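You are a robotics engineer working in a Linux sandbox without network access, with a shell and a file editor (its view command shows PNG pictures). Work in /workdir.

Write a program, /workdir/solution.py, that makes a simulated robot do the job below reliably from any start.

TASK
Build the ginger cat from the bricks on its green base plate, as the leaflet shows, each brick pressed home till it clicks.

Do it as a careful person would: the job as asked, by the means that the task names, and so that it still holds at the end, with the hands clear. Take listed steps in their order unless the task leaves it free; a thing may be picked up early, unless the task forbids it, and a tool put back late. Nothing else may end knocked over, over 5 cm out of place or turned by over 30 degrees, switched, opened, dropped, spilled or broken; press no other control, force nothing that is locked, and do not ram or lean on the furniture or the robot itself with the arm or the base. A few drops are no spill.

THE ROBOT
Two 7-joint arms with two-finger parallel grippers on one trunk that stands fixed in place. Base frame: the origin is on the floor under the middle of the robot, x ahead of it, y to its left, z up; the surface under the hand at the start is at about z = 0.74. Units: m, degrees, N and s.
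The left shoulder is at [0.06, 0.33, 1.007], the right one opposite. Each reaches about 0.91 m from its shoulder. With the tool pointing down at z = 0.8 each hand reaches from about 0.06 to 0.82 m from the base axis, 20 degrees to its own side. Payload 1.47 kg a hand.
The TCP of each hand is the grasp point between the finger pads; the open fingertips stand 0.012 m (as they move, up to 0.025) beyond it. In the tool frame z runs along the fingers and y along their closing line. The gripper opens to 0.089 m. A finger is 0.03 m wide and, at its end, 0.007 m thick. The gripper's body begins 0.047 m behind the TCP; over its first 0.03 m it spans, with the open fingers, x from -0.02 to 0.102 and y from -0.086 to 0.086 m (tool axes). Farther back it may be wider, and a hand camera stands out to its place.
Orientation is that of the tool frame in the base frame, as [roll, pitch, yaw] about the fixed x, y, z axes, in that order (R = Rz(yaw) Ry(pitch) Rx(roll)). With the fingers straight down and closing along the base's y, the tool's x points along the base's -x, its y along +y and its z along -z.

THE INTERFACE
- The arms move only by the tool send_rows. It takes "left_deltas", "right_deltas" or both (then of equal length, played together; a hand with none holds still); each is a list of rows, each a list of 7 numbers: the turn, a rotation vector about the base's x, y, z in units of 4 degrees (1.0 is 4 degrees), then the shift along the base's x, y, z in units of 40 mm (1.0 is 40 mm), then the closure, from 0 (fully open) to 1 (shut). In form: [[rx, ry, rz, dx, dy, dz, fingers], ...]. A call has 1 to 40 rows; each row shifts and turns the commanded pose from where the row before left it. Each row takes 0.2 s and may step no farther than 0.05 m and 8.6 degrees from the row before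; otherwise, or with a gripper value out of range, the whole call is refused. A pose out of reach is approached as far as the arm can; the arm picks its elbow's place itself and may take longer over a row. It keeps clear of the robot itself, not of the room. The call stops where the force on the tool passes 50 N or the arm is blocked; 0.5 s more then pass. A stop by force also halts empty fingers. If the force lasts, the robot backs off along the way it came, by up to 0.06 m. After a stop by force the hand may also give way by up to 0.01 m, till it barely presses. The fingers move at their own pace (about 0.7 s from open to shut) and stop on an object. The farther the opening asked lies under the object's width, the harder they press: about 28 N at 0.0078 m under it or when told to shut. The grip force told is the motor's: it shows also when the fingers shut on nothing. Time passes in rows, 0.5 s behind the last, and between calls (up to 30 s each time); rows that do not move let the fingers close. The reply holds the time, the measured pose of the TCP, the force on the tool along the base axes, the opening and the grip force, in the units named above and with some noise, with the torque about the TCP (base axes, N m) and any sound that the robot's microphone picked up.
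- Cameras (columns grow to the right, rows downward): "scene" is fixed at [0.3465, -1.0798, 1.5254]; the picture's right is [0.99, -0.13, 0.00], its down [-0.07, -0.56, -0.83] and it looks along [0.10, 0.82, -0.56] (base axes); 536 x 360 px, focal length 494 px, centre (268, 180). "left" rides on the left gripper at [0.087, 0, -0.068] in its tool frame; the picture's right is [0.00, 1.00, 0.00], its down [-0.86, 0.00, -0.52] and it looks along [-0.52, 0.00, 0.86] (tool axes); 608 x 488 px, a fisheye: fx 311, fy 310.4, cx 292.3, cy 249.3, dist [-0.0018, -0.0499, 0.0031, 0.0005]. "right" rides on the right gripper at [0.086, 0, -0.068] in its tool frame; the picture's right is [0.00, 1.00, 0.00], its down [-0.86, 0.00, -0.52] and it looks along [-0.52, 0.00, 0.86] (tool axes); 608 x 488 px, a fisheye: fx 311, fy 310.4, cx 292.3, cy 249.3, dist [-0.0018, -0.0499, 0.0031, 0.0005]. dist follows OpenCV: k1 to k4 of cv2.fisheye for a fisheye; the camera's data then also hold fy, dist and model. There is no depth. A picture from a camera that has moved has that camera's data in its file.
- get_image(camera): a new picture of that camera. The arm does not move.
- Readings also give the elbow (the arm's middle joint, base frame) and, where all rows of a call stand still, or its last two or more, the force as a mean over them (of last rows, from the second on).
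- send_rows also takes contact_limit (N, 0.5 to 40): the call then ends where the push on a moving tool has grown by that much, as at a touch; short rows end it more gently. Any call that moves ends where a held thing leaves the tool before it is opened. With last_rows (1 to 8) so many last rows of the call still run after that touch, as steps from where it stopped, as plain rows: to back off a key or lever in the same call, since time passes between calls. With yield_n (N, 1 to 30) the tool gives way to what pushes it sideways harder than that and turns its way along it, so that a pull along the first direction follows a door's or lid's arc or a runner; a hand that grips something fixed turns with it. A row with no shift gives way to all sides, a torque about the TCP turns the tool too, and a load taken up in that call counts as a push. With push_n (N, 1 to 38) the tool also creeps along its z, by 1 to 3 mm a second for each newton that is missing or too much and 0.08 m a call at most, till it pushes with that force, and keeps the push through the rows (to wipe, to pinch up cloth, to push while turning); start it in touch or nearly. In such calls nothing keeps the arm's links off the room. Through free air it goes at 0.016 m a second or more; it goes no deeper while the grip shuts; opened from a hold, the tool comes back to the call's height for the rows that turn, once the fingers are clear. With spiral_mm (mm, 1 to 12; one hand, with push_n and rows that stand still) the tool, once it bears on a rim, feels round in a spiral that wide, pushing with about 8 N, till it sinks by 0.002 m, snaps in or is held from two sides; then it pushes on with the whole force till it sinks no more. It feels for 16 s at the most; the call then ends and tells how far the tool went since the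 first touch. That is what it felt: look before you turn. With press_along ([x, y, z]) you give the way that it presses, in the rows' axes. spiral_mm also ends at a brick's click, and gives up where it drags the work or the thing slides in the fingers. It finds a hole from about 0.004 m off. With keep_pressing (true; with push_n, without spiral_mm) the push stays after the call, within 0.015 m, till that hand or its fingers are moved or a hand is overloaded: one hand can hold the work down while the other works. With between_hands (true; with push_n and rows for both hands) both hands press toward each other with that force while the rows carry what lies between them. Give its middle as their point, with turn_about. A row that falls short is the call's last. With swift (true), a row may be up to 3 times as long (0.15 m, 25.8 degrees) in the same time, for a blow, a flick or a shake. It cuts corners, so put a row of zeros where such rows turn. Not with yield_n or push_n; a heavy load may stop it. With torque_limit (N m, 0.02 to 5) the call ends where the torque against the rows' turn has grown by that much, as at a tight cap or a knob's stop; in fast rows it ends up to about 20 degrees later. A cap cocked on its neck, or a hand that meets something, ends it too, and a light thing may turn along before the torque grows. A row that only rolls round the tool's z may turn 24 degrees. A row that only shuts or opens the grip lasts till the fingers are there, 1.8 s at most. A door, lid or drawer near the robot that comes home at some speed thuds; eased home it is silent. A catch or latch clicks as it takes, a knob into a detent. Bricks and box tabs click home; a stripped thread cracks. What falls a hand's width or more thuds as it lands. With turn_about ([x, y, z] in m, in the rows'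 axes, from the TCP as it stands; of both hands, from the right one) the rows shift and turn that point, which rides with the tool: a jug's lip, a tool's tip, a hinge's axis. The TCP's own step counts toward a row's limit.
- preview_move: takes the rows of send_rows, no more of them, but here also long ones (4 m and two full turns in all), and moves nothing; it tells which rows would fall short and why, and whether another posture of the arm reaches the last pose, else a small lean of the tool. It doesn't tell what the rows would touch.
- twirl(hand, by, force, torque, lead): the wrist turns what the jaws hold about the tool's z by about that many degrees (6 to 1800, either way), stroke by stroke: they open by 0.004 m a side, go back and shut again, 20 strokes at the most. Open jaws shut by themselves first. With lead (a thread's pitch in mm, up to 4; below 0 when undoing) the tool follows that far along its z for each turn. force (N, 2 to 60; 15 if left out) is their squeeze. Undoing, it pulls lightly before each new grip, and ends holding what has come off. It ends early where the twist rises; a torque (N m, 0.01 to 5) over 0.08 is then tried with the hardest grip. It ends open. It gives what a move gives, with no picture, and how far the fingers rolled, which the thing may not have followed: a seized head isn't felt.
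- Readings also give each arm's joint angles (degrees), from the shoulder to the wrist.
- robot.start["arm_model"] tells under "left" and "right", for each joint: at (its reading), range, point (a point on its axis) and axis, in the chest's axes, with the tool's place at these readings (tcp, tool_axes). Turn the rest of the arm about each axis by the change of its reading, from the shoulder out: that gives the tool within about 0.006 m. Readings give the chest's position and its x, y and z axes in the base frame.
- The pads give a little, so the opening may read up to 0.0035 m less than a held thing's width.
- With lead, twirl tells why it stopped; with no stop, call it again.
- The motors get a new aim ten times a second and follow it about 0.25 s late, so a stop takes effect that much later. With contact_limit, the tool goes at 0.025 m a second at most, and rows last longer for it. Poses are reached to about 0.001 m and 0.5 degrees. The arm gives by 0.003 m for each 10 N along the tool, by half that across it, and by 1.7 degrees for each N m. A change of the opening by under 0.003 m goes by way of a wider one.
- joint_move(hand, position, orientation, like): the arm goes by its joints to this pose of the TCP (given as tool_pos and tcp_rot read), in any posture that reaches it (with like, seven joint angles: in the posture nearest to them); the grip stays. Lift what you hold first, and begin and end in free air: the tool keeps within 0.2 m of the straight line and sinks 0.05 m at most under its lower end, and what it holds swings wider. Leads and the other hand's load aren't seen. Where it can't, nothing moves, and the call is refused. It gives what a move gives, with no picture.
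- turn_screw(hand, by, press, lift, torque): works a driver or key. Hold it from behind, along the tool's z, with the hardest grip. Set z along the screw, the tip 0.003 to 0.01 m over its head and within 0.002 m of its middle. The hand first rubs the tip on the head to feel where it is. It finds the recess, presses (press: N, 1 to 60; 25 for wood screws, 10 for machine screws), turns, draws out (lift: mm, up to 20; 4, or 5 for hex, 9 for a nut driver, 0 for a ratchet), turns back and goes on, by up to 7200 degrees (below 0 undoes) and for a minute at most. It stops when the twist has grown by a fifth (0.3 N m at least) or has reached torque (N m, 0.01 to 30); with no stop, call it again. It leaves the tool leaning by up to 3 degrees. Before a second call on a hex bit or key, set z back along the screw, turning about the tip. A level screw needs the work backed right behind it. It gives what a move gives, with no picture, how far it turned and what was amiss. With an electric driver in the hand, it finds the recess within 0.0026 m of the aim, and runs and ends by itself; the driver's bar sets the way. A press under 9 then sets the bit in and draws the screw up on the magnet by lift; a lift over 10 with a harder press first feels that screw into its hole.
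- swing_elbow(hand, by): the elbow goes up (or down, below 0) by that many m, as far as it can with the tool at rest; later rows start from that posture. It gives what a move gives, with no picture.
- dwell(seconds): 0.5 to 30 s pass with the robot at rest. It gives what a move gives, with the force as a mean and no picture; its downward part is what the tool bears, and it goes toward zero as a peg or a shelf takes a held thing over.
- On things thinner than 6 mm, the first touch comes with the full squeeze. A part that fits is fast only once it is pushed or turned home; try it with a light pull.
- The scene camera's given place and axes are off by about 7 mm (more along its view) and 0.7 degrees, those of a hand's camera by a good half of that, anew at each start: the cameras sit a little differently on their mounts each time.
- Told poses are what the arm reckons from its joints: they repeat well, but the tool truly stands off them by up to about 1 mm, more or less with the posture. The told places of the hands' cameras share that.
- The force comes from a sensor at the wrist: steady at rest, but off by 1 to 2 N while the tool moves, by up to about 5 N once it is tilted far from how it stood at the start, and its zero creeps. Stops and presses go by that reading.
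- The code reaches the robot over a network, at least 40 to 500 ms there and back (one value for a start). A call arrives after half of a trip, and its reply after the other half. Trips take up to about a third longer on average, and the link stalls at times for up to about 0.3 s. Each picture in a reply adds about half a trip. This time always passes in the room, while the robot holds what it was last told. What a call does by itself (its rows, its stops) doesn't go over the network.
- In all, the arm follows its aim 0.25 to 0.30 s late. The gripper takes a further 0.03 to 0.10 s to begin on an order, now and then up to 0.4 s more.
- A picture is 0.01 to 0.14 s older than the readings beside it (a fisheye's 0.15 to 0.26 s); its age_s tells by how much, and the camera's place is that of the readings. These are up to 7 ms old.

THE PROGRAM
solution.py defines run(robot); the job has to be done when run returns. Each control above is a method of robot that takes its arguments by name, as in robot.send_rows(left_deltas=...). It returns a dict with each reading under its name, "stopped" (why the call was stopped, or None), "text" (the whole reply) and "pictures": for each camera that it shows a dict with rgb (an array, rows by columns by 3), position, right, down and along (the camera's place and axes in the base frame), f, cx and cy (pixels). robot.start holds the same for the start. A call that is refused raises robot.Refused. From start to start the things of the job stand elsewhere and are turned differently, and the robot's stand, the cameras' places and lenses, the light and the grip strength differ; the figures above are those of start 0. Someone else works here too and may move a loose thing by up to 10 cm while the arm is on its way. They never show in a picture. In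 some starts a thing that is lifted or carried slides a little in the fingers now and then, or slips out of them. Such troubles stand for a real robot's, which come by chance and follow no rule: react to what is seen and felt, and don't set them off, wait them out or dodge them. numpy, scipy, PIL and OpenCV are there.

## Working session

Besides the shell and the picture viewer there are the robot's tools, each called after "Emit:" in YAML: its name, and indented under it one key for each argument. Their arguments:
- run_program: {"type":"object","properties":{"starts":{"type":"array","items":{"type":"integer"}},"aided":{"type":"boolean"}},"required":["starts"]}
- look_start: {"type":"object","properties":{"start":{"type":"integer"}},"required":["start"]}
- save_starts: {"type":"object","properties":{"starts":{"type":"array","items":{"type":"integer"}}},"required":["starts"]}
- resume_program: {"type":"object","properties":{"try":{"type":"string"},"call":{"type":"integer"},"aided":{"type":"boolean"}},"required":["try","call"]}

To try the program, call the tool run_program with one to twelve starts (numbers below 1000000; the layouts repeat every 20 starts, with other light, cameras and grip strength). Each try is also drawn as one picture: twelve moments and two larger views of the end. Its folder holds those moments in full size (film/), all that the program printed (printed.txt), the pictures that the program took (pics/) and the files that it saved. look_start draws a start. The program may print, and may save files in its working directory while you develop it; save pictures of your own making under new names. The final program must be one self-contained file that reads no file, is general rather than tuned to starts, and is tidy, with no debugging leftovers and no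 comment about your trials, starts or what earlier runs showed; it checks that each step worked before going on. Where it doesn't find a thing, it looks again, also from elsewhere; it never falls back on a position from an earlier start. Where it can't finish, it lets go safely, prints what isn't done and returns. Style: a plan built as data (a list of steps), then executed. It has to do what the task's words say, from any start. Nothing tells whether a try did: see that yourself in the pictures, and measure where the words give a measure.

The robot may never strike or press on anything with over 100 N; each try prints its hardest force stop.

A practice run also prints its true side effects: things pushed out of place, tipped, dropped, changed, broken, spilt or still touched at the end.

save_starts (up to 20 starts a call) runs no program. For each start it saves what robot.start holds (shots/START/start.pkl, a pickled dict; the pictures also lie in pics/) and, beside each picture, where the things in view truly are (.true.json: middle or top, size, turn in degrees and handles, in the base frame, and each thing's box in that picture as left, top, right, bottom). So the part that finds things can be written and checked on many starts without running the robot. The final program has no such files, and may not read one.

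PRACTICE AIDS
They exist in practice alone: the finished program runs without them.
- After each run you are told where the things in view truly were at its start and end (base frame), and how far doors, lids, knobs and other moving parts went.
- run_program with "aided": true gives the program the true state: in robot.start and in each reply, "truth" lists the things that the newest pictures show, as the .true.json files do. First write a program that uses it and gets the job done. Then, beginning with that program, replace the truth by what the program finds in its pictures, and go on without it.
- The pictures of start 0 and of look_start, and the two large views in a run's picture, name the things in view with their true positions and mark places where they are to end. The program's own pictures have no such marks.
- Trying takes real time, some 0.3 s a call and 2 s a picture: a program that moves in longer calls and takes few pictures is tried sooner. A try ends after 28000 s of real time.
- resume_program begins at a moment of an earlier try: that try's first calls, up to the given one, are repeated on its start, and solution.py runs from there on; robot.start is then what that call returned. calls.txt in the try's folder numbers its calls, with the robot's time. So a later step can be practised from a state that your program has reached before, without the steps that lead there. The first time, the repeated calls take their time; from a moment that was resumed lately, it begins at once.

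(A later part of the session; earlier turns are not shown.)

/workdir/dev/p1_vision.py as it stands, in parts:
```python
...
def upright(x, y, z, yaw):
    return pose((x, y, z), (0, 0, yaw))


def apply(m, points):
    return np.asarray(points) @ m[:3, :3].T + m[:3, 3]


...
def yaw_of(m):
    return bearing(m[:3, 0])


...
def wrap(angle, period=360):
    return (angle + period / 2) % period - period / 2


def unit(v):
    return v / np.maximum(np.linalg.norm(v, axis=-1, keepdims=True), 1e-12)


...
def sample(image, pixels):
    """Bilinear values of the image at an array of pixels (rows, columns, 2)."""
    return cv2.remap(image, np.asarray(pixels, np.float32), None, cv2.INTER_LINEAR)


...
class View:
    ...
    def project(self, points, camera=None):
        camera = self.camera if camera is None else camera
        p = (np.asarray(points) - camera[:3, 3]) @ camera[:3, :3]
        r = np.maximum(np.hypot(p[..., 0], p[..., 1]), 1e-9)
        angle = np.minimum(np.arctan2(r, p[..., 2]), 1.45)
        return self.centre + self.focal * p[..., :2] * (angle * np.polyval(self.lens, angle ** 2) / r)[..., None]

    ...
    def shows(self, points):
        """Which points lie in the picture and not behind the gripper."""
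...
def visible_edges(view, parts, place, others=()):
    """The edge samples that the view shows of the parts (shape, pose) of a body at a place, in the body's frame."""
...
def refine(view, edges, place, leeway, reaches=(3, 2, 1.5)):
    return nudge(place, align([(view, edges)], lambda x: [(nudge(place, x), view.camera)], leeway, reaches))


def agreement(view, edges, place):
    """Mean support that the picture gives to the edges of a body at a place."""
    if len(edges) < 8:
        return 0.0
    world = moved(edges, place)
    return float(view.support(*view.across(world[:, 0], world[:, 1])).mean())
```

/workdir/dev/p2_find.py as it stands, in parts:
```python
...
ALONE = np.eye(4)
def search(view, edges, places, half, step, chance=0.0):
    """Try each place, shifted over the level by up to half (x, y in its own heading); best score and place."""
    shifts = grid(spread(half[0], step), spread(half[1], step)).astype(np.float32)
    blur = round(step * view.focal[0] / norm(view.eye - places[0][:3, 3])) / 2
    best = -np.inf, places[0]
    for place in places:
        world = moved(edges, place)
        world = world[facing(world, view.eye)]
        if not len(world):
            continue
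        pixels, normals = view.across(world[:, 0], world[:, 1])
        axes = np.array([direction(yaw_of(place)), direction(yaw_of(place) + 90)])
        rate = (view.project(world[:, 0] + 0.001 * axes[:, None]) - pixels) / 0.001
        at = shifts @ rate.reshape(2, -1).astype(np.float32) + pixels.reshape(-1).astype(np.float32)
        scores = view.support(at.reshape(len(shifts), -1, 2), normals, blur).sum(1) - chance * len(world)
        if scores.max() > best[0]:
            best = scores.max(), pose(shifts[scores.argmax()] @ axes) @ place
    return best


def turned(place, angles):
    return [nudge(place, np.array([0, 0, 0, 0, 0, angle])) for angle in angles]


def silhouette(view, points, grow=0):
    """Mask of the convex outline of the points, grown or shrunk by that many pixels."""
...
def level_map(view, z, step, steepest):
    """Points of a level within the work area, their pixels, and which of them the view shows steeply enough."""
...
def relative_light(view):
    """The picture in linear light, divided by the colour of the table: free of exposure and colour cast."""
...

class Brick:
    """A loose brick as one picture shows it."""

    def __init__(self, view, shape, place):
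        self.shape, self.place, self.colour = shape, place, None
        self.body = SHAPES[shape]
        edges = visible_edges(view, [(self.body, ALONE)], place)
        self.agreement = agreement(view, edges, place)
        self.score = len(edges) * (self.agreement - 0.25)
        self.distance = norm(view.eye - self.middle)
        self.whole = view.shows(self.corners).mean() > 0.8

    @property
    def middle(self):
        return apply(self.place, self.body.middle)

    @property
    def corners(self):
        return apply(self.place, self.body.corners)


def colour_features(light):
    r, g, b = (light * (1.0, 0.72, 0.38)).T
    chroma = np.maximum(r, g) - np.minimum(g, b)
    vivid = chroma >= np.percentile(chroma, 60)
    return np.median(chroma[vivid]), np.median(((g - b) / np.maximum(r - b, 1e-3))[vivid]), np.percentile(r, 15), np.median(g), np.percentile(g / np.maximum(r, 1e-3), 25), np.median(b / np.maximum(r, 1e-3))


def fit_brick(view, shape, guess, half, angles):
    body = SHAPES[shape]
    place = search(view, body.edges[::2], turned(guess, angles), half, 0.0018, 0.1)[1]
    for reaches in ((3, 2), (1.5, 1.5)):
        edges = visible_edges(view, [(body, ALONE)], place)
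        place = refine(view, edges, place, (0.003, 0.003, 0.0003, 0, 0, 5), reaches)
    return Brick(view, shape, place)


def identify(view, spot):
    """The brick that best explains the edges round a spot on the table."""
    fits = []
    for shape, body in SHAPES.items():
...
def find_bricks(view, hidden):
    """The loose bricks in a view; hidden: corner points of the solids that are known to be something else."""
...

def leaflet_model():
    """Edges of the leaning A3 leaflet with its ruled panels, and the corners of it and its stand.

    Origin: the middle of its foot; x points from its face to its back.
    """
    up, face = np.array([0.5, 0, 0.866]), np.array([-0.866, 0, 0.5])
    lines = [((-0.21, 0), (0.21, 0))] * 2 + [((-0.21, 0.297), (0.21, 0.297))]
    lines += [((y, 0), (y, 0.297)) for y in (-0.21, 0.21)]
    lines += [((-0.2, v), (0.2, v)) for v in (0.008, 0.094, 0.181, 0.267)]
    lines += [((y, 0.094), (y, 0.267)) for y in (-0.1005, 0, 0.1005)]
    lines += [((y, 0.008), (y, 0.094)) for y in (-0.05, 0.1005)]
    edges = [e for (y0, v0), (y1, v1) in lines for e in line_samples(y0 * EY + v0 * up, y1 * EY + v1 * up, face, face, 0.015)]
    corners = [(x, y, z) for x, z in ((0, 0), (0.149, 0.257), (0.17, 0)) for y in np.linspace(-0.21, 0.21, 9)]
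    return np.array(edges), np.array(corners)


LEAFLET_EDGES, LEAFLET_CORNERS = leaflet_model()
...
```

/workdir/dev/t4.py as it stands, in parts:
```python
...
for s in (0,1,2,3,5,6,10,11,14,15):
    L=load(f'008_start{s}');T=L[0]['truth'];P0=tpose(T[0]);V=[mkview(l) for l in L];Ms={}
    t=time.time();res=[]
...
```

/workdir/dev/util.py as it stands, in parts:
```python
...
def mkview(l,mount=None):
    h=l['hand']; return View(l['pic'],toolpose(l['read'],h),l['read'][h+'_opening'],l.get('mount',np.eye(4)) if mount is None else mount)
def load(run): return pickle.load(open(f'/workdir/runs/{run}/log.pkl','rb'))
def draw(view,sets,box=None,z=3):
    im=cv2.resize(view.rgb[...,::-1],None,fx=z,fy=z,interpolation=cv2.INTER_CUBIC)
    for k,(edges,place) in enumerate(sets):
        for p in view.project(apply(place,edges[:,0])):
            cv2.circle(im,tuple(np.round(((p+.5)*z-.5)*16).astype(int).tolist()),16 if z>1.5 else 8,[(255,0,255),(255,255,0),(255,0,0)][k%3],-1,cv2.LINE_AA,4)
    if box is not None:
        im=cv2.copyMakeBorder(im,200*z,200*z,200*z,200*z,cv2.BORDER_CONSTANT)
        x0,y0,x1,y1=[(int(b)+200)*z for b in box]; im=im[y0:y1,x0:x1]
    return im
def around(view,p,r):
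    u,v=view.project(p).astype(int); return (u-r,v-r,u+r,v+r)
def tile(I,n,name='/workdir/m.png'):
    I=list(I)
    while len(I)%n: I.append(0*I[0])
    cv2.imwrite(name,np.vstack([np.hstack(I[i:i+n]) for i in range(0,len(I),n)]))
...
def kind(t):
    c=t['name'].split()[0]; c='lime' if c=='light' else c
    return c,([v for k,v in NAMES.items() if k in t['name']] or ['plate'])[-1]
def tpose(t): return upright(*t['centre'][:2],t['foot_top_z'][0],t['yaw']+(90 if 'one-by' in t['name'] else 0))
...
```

View /workdir/m.png

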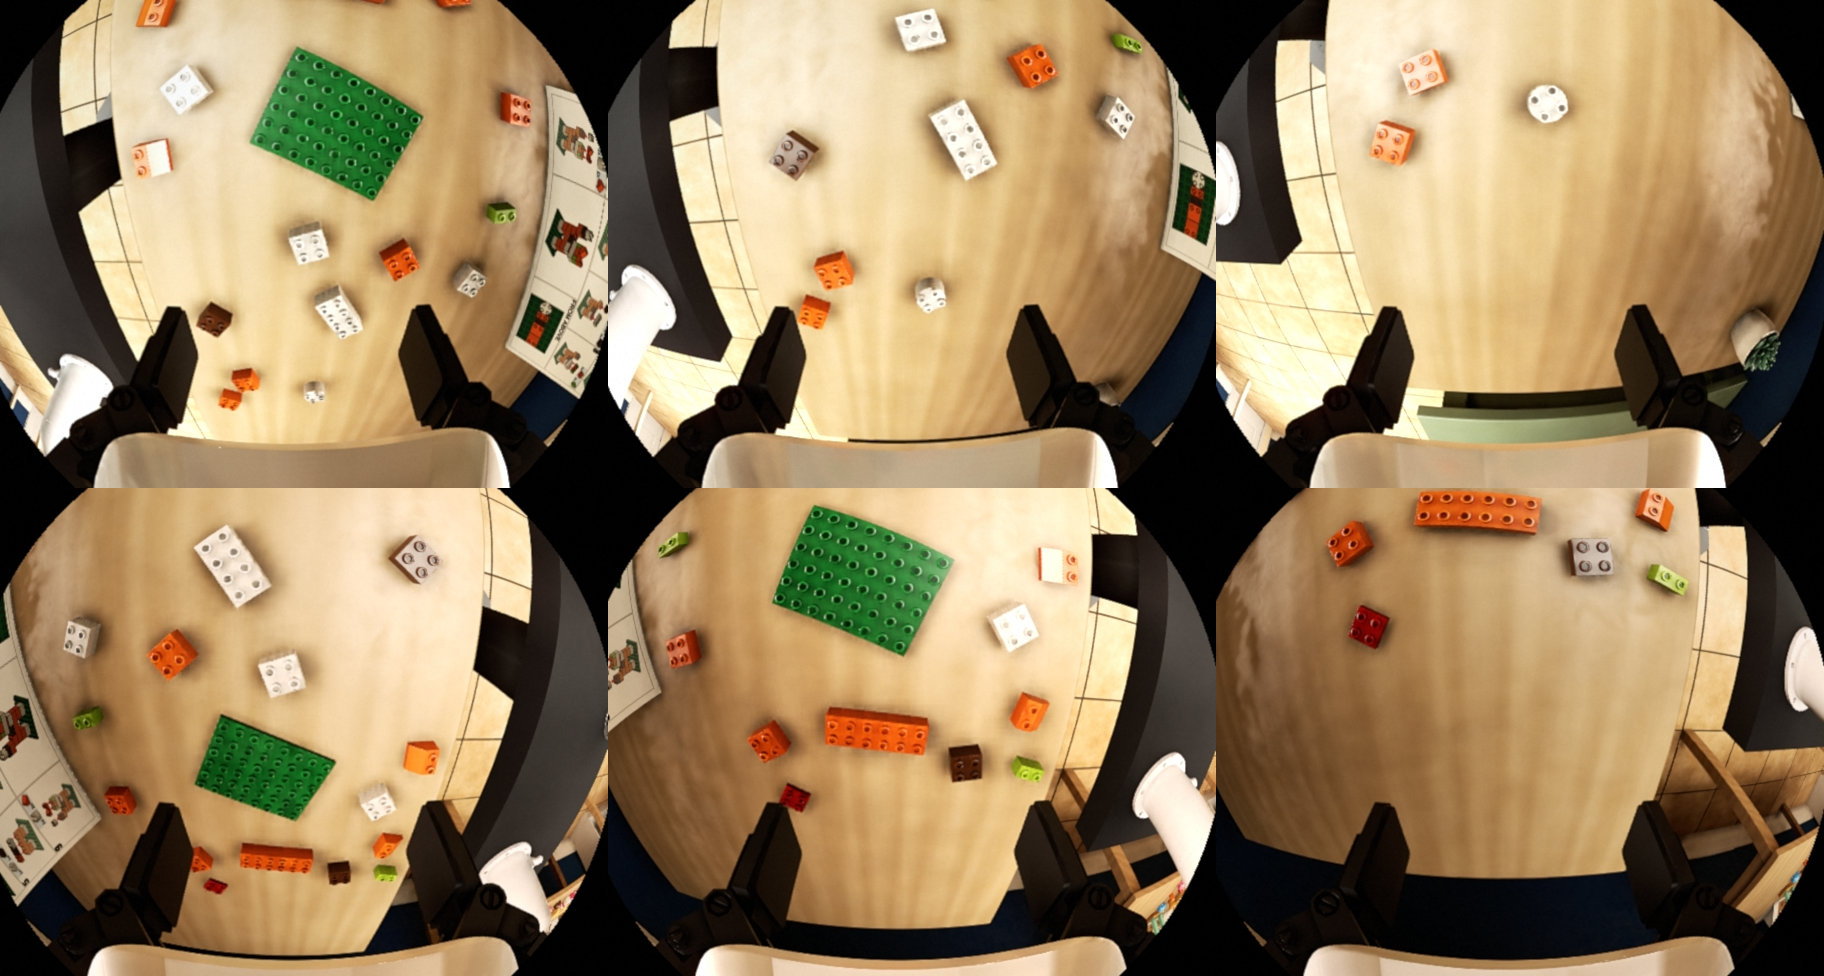

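```bash
cd /workdir/dev; cat > t5.py <<'E'
from util import *
M=pickle.load(open('/workdir/dev/mounts.pkl','rb'))
out=[]
for s in map(int,sys.argv[1:]):
    L=load(f'008_start{s}');Ms,F=M[s];I=[]
    P0=tpose(L[0]['truth'][0])
    for l in L:
        if l['tag']!='survey': continue
        v=mkview(l,Ms[l['hand']]);t0=time.time()
        B=find_bricks(v,[apply(P0,PLATE.corners),apply(F,LEAFLET_CORNERS)])
        dt=time.time()-t0
        T=[t for t in l['truth'] if kind(t)[1]!='plate'];msg=[]
        for b in B:
            d=[norm(np.array(t['centre'][:2])-b.place[:2,3]) for t in T];t=T[np.argmin(d)]
            ok=min(d)<.003 and kind(t)[1]==b.shape and abs(wrap(yaw_of(tpose(t))-yaw_of(b.place),b.body.symmetry))<5
            if not ok: msg.append(f"{b.shape}:{b.agreement:.2f}/{b.busy:.2f}@{b.place[0,3]:.2f},{b.place[1,3]:.2f}"+(f"[{'-'.join(kind(t))} {min(d)*1000:.0f}]" if min(d)<.04 else ''))
        print(s,len(B),round(dt,1),' '.join(msg))
        im=draw(v,[(visible_edges(v,[(b.body,ALONE)],b.place),b.place) for b in B],None,1)
        for b in B: cv2.putText(im,f'{b.shape} {b.agreement:.2f}',tuple((v.project(b.middle)+(15,-15)).astype(int).tolist()),0,.4,(255,0,0),1)
        I.append(im)
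    tile(I,3)
E
python t5.py 0
```

```text
0 11 10.3 flat:0.39/0.47@0.70,0.13[orange-2x2 7] slope:0.48/0.35@0.34,0.06 slope:0.59/0.29@0.34,0.21 2x4:0.28/0.18@0.69,0.13[orange-2x2 6]
0 10 9.6 round:0.45/0.51@0.50,-0.29 flat:0.42/0.16@0.68,0.01[lime-1x2 16] slope:0.36/0.15@0.67,-0.08[white-2x2 17]
0 6 10.2 round:0.54/0.36@0.50,-0.29 slope:0.33/0.24@0.28,-0.18 1x2:0.28/0.17@0.25,-0.25 1x2:0.34/0.15@0.75,-0.26
0 15 10.5 slope:0.57/0.39@0.34,0.06 2x4:0.28/0.33@0.51,0.22[orange-2x6 17] slope:0.49/0.31@0.34,0.21 1x2:0.28/0.23@0.28,-0.12 1x2:0.28/0.17@0.25,-0.15 1x2:0.56/0.16@0.57,-0.06[orange-2x2 8] round:0.28/0.12@0.75,-0.17
0 14 9.6 slope:0.52/0.38@0.34,0.21 1x2:0.33/0.32@0.27,0.09 1x2:0.30/0.29@0.69,0.01[lime-1x2 10] slope:0.55/0.27@0.33,0.06 1x2:0.28/0.25@0.28,-0.01 1x2:0.34/0.17@0.25,0.09 slope:0.30/0.14@0.60,0.23[orange-2x2 15]
0 10 10.4 slope:0.61/0.45@0.34,0.21 2x4:0.50/0.44@0.51,0.22[orange-2x6 16] 2x6:0.44/0.35@0.48,0.23[orange-2x6 16] 1x2:0.28/0.33@0.21,0.45 slope:0.32/0.21@0.28,0.18 1x2:0.29/0.16@0.25,0.24
```

View /workdir/m.png

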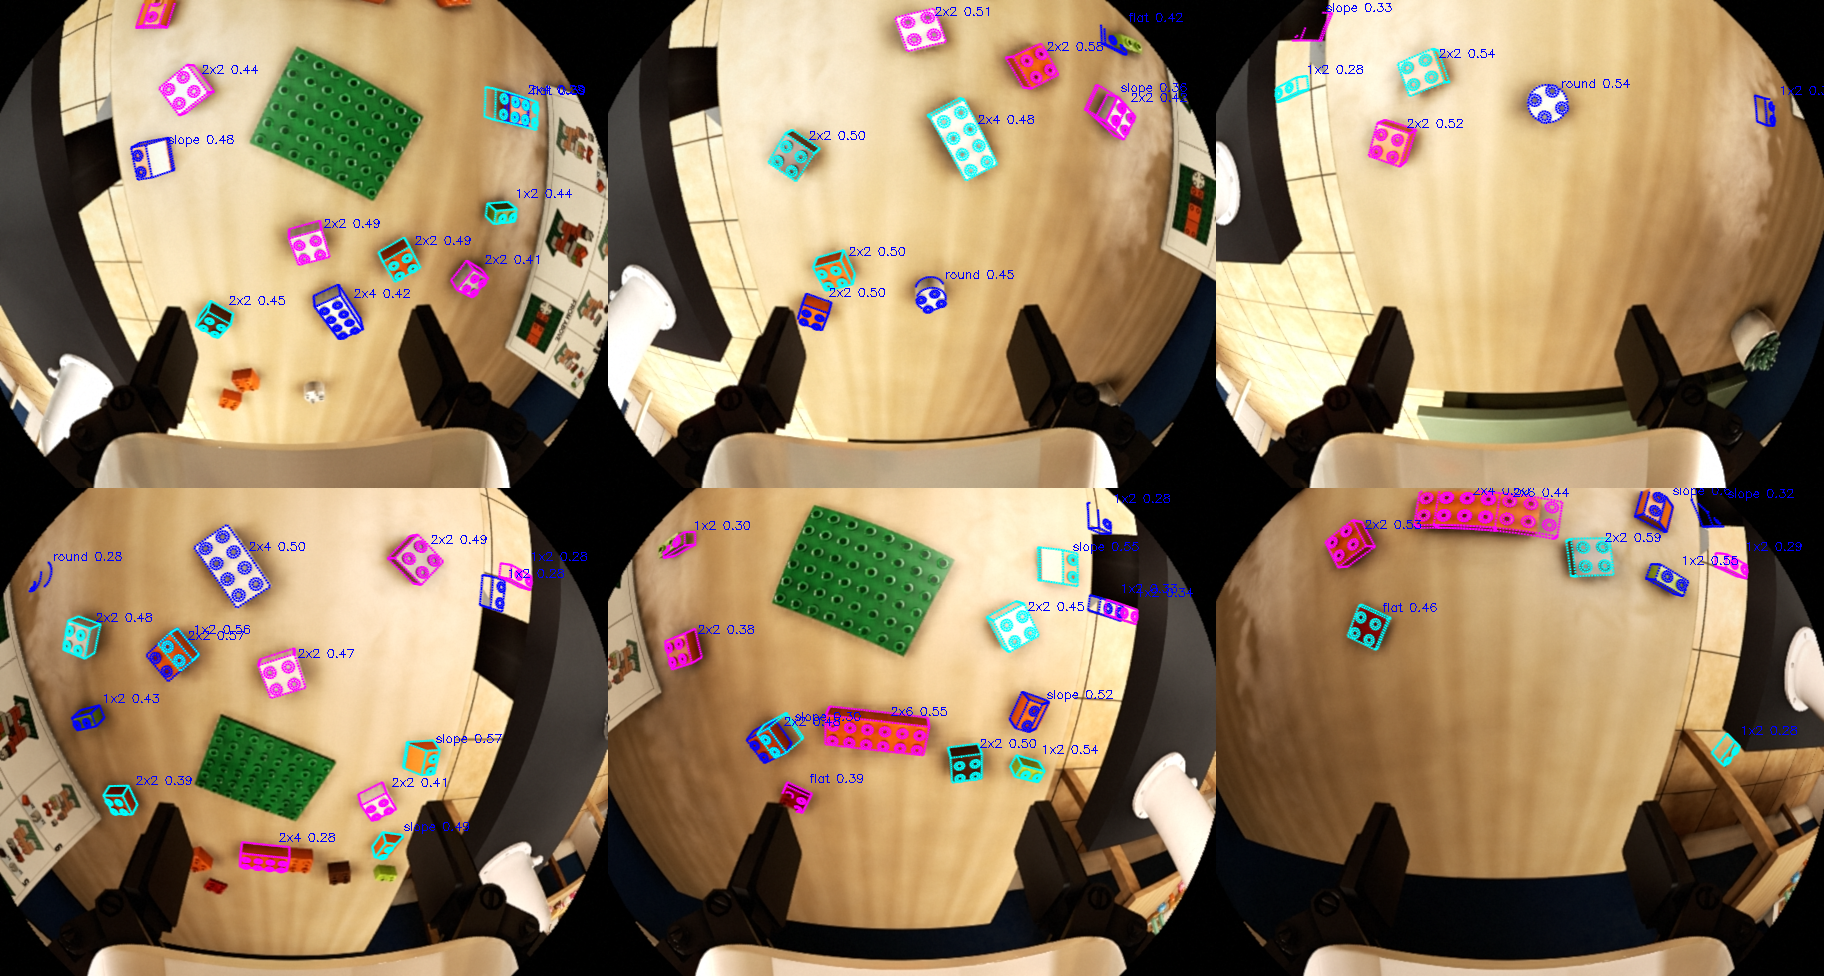

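```bash
cd /workdir/dev; python - <<'E'
s=open('p2_find.py').read()
a=s.index('class Brick:');b=s.index('def leaflet_model')
new='''class Brick:
    """A loose brick as one picture shows it."""

    def __init__(self, view, shape, place):
        self.shape, self.place, self.colour = shape, place, None
        self.body = SHAPES[shape]
        edges = visible_edges(view, [(self.body, ALONE)], place)
        self.agreement = agreement(view, edges, place)
        self.studs = agreement(view, edges[edges[:, 0, 2] > self.body.height + 0.001], place)
        self.score = len(edges) * (self.agreement - 0.25)
        self.distance = norm(view.eye - self.middle)
        self.whole = view.shows(self.corners).mean() > 0.8

    @property
    def middle(self):
        return apply(self.place, self.body.middle)

    @property
    def corners(self):
        return apply(self.place, self.body.corners)

    def gap(self, point):
        """Distance over the table from the brick's outline to a point."""
        return norm(np.maximum(abs(apply(inv(self.place), point)[..., :2]) - self.body.half, 0), axis=-1)

    def overlaps(self, other):
        return min(self.gap(other.middle), other.gap(self.middle)) < 0.0075


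def colour_features(light):
    r, g, b = (light * (1.0, 0.72, 0.38)).T
    chroma = np.maximum(r, g) - np.minimum(g, b)
    vivid = chroma >= np.percentile(chroma, 60)
    return np.median(chroma[vivid]), np.median(((g - b) / np.maximum(r - b, 1e-3))[vivid]), np.percentile(r, 15), np.median(g), np.percentile(g / np.maximum(r, 1e-3), 25), np.median(b / np.maximum(r, 1e-3))


def fit_brick(view, shape, guess, half, angles, step=0.0018):
    body = SHAPES[shape]
    place = search(view, body.edges[::2], turned(guess, angles), half, step, 0.15)[1]
    edges = visible_edges(view, [(body, ALONE)], place)
    return Brick(view, shape, refine(view, edges, place, (0.003, 0.003, 0.0003, 0, 0, 5), (3, 2, 1.5, 1.5)))


def identify(view, spot):
    """The brick that best explains the edges round a spot: a small shape first, then all shapes on its studs."""
    fits = [fit_brick(view, shape, upright(*spot[:2], TABLE, 0), (0.018, 0.018), range(0, SHAPES[shape].symmetry, 10))
            for shape in ("flat", "2x2", "1x2", "round")]
    seed = max(fits[1:], key=lambda brick: brick.score)
    if seed.agreement > 0.25:
        fits += [fit_brick(view, shape, seed.place, (3 * PITCH, PITCH), range(0, body.symmetry, 90), 0.51 * PITCH)
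                 for shape, body in SHAPES.items()]
    return max(fits, key=lambda brick: brick.score)


def find_bricks(view, hidden):
    """The loose bricks in a view; hidden: corner points of the solids that are known to be something else."""
    light = relative_light(view)
    points, pixels, shown = level_map(view, TABLE + 0.017, 0.002, 54)
    sharp = np.minimum(norm(view.grain[0], axis=2) / 0.65, 1) ** 4
    shown = cv2.erode(shown.astype(np.uint8), np.ones((3, 3), np.uint8)) > 0
    open_spots = cv2.erode(shown.astype(np.uint8), np.ones((7, 7), np.uint8)) > 0
    for corners in hidden:
        sharp[silhouette(view, corners, 5)] = 0
    ways = sample(unit(view.grain[0]), pixels)
    bricks = []
    for _ in range(30):
        amount = sample(sharp, pixels) * shown
        one_way = norm(cv2.GaussianBlur(ways * amount[..., None], (0, 0), 6), axis=2)
        busy = (cv2.GaussianBlur(amount, (0, 0), 6) - one_way) * open_spots
        if busy.max() < 0.08:
            break
        spot = points.reshape(-1, 3)[busy.argmax()]
        open_spots &= norm(points - spot, axis=2) > 0.022
        brick = identify(view, spot)
        brick.busy = busy.max()
        if brick.agreement > 0.27:
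            sharp[silhouette(view, brick.corners, 6)] = 0
            brick.light = light[silhouette(view, brick.corners, -1)]
            bricks.append(brick)
    return [a for a in bricks if not any(b.score > a.score and a.overlaps(b) for b in bricks)]


'''
open('p2_find.py','w').write(s[:a]+new+s[b:])
s=open('p2_find.py').read().replace("blur = round(step * view","blur = round(min(step, 0.002) * view")
open('p2_find.py','w').write(s)
E
cat > t5.py <<'E'
from util import *
M=pickle.load(open('/workdir/dev/mounts.pkl','rb'))
for s in map(int,sys.argv[1:]):
    L=load(f'008_start{s}');Ms,F=M[s];out=[];t0=time.time()
    for i,l in enumerate(L):
        P0=tpose(L[0]['truth'][0])
        for t in l['truth']:
            if kind(t)[1]=='plate': P0=tpose(t)
        v=mkview(l,Ms[l['hand']])
        B=find_bricks(v,[apply(P0,PLATE.corners),apply(F,LEAFLET_CORNERS)])
        out.append([{k:x for k,x in b.__dict__.items() if k!='body'} for b in B])
    print(s,round((time.time()-t0)/len(L),1))
    pickle.dump(out,open(f'/tmp/B{s}.pkl','wb'))
E
export OMP_NUM_THREADS=1 OPENBLAS_NUM_THREADS=1; (python t5.py 0 1 2 3 5 & python t5.py 6 10 11 14 15; wait)
cat > t6.py <<'E'
from util import *
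M=pickle.load(open('/workdir/dev/mounts.pkl','rb'))
good=[];I=[];miss=[]
for s in M:
    L=load(f'008_start{s}');Ms,F=M[s];out=pickle.load(open(f'/tmp/B{s}.pkl','rb'))
    ALL=[t for l in L for t in l['truth'] if kind(t)[1]!='plate']
    extra=[b for B in out for b in B if b['shape'] in('slope','round') and b['agreement']>.42 and b['studs']>.3]
    for l,B in zip(L,out):
        v=mkview(l,Ms[l['hand']])
        T=[t for t in l['truth'] if kind(t)[1]!='plate']
        for b in B:
            d=[norm(np.array(t['centre'][:2])-b['place'][:2,3]) for t in T];t=T[np.argmin(d)]
            ok=min(d)<.004 and kind(t)[1]==b['shape'] and abs(wrap(yaw_of(tpose(t))-yaw_of(b['place']),SHAPES[b['shape']].symmetry))<5
            col=kind(t)[0]
            if not ok and min(d)>.04 and sum(e['shape']==b['shape'] and norm((e['place']-b['place'])[:3,3])<.004 and abs(wrap(yaw_of(e['place'])-yaw_of(b['place']),SHAPES[b['shape']].symmetry))<6 for e in extra if e is not b)>=1: ok=True;col='white' if b['shape']=='round' else 'orange'
            if ok: good.append(dict(b,colour=col,start=s,tag=l['tag'],hand=l['hand'],crop=draw(v,[],around(v,b['place'][:3,3]+.01*EZ,40),2)))
            elif b['studs']>.15:
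                im=draw(v,[(visible_edges(v,[(SHAPES[b['shape']],ALONE)],b['place']),b['place'])],around(v,b['place'][:3,3]+.01*EZ,45),2)
                cv2.putText(im,f"{s} {b['shape']} {b['agreement']:.2f} {b['studs']:.2f} {int(b['whole'])}",(2,14),0,.45,(255,0,0),1);I.append(im)
        for t in T:
            p=np.array(t['centre']);c=apply(tpose(t),SHAPES[kind(t)[1]].corners)
            if v.shows(c).all() and norm((p-v.eye)[:2])<(v.eye[2]-p[2])*np.tan(np.radians(50)) and not any(norm(b['place'][:2,3]-p[:2])<.02 for b in B):
                im=draw(v,[],around(v,p,45),2);cv2.putText(im,f"{s} miss",(2,14),0,.45,(0,0,255),1);miss.append(im)
print(len(good),len(I),len(miss))
for k in('agreement','studs','busy'): print(k,np.percentile([g[k] for g in good],[0,1,3,10,50]))
pickle.dump(good,open('/tmp/good.pkl','wb'))
tile((miss+I)[:80],10)
E
python t6.py
```

```text
0 2.8
1 2.6
2 2.0
3 3.0
5 2.1
6 2.4
10 2.2
11 2.7
14 3.0
15 2.2bash:  2022 Killed                     python t6.py
```

View /workdir/m.png

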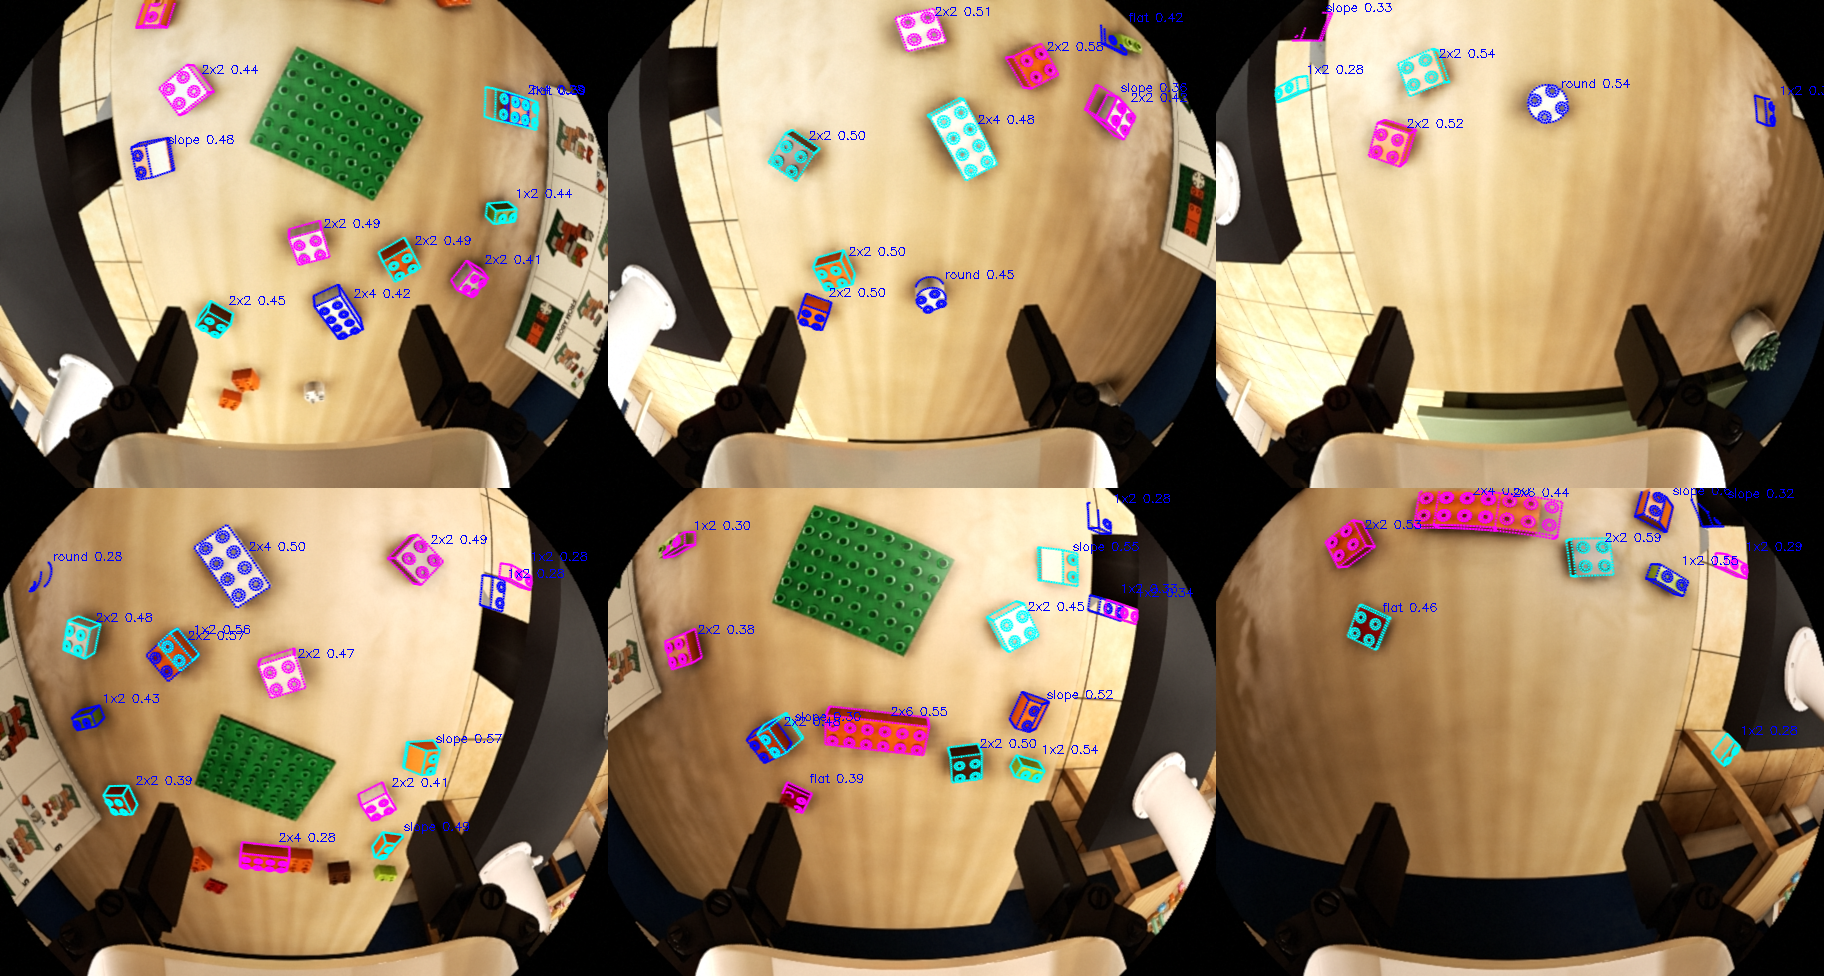

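```bash
cd /workdir/dev; sed -i 's/im=im\[y0:y1,x0:x1\]/im=im[y0:y1,x0:x1].copy()/' util.py; export OMP_NUM_THREADS=1 OPENBLAS_NUM_THREADS=1; python t6.py
```

```text
635 85 1
agreement [0.287 0.331 0.376 0.43  0.528]
studs [0.    0.127 0.171 0.259 0.406]
busy [0.081 0.107 0.177 0.269 0.403]
```

View /workdir/m.png

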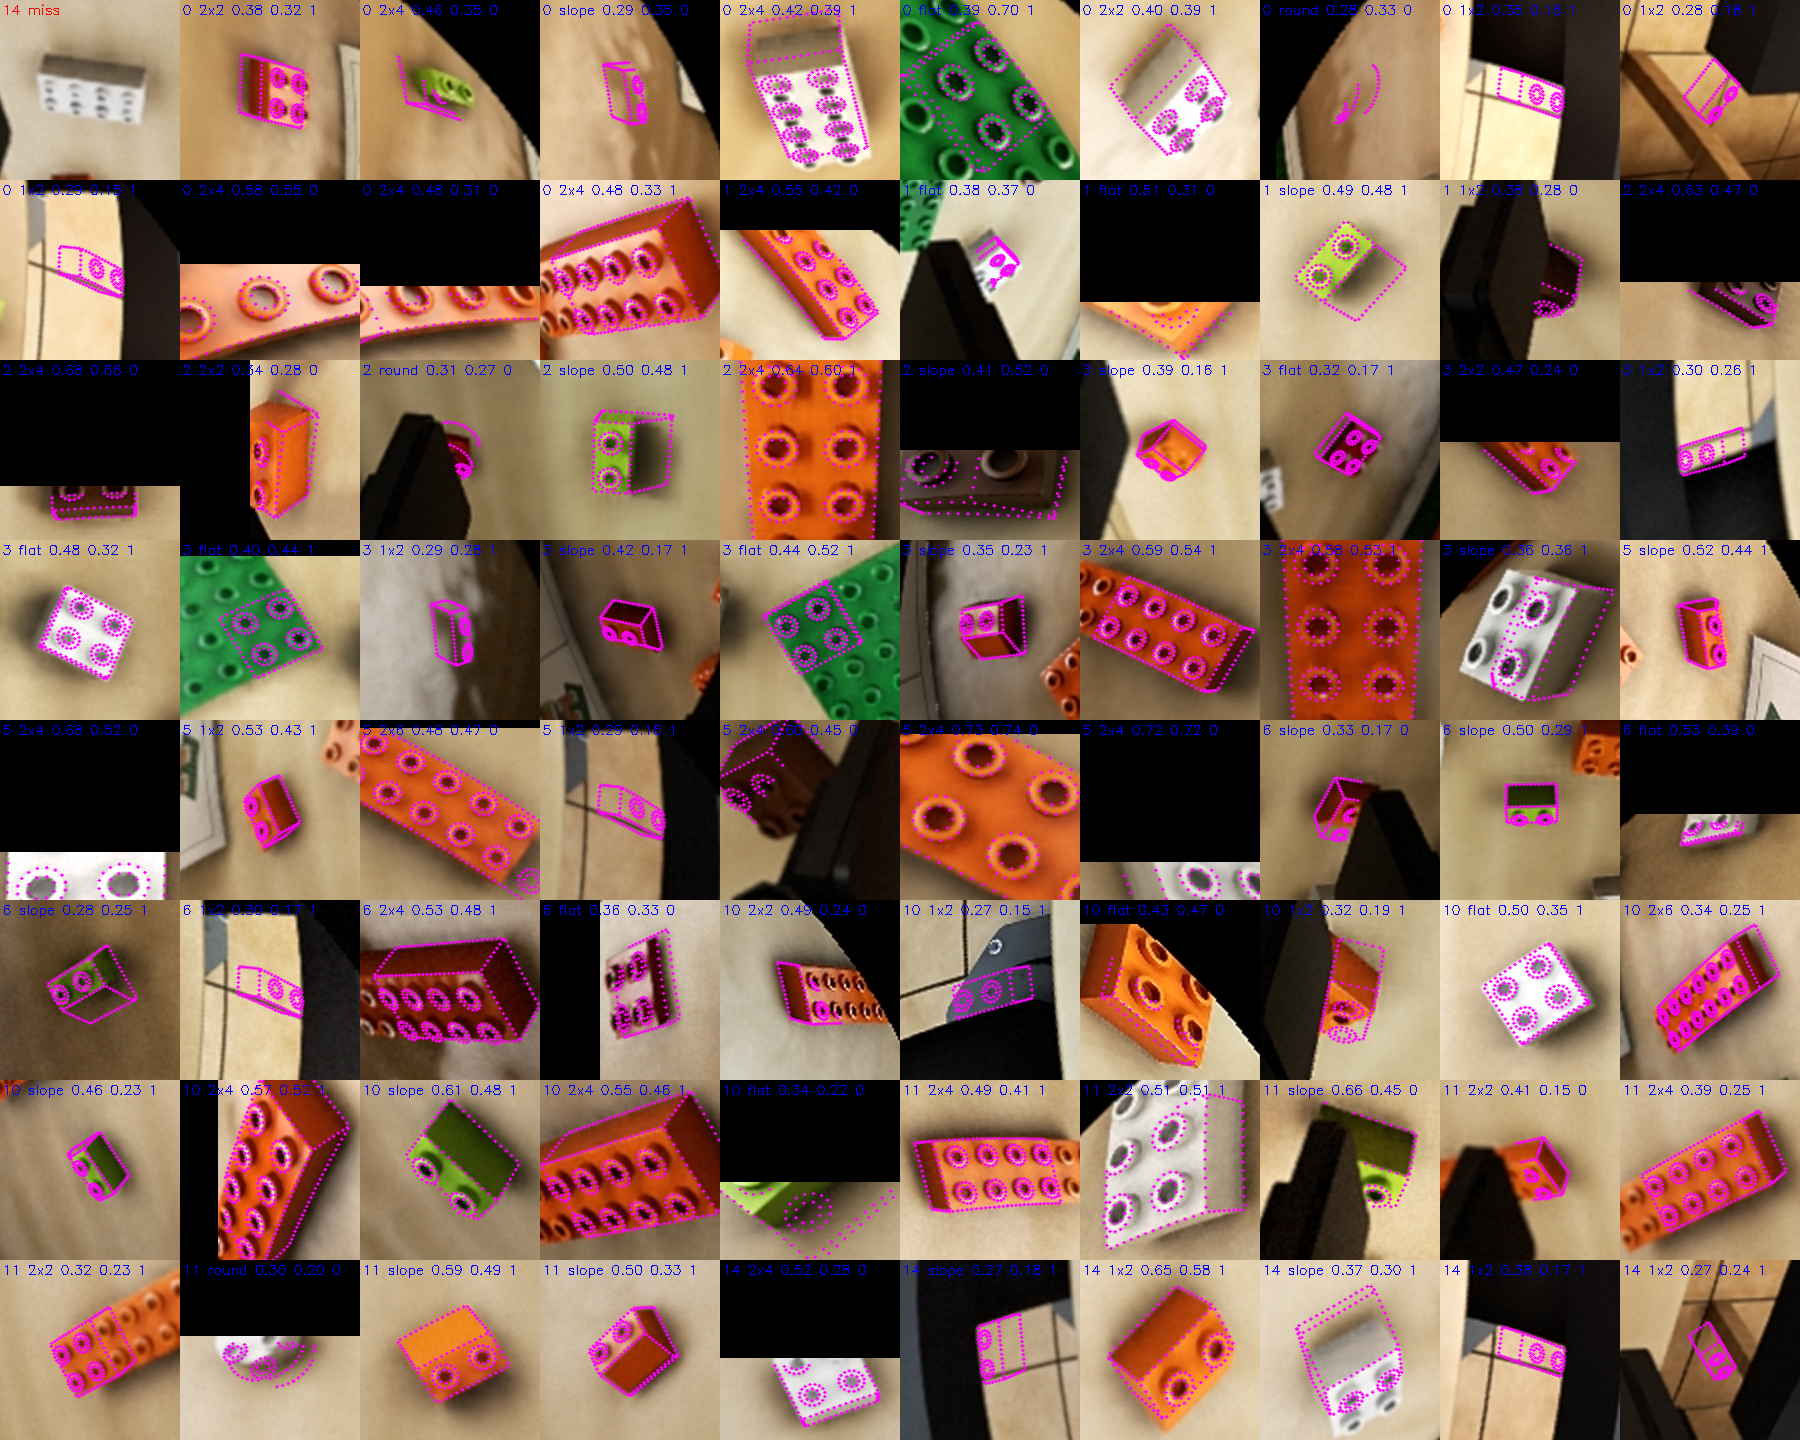

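```bash
cd /workdir/dev; cat > t7.py <<'E'
from util import *
good=[g for g in pickle.load(open('/tmp/good.pkl','rb')) if g['whole']]
from collections import defaultdict
D=defaultdict(list)
for g in good: D[g['colour']].append(colour_features(g['light']))
print('chroma hue r15 gmed g/r25 b/r')
for c,F in D.items():
    F=np.array(F);print(c,len(F))
    for p in (0,2,50,98,100): print('  ',p,np.percentile(F,p,axis=0))
I=[]
for c,k,sg in (('brown',0,-1),('brown',2,-1),('orange',0,1),('white',2,1),('white',0,-1),('red',1,-1),('orange',1,1),('brown',1,1)):
    G=sorted([g for g in good if g['colour']==c],key=lambda g:sg*colour_features(g['light'])[k])[:10]
    for g in G:
        im=g['crop'].copy();cv2.putText(im,f"{g['start']} {colour_features(g['light'])[k]:.2f}",(2,14),0,.45,(255,0,0),1);I.append(im)
tile(I,10)
E
python t7.py
```

```text
chroma hue r15 gmed g/r25 b/r
white 173
   0 [   0.    -747.064    0.051    0.206    0.559    0.497]
   2 [  0.027 -96.976   0.144   0.371   0.656   0.552]
   50 [0.286 0.561 0.546 1.054 0.859 0.777]
   98 [0.544 1.102 1.632 2.504 1.04  1.109]
   100 [ 0.607 63.672  2.116  3.562  1.144  1.42 ]
orange 243
   0 [0.326 0.052 0.082 0.008 0.014 0.   ]
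   2 [0.746 0.079 0.103 0.026 0.024 0.   ]
   50 [1.206 0.186 0.458 0.156 0.092 0.006]
   98 [2.155 0.326 1.404 1.06  0.434 0.437]
   100 [2.846 0.404 2.149 2.452 0.707 1.045]
lime 59
   0 [0.213 0.995 0.022 0.085 0.73  0.008]
   2 [0.336 1.009 0.027 0.105 0.804 0.009]
   50 [0.801 1.403 0.116 0.473 1.266 0.068]
   98 [1.418 2.066 0.752 1.324 1.81  0.353]
   100 [1.731 2.137 0.821 1.432 1.893 0.383]
brown 66
   0 [0.037 0.087 0.002 0.001 0.037 0.004]
   2 [0.043 0.099 0.004 0.002 0.059 0.004]
   50 [0.133 0.205 0.031 0.024 0.149 0.073]
   98 [0.303 0.378 0.265 0.612 0.637 0.861]
   100 [0.38  0.395 0.279 0.759 0.781 0.993]
red 31
   0 [ 0.409 -0.285  0.038  0.     0.     0.   ]
   2 [ 0.414 -0.177  0.068  0.     0.     0.   ]
   50 [0.67  0.004 0.228 0.027 0.015 0.034]
   98 [1.265 0.144 0.768 0.569 0.349 0.523]
   100 [1.409 0.146 0.922 0.961 0.376 0.587]
```

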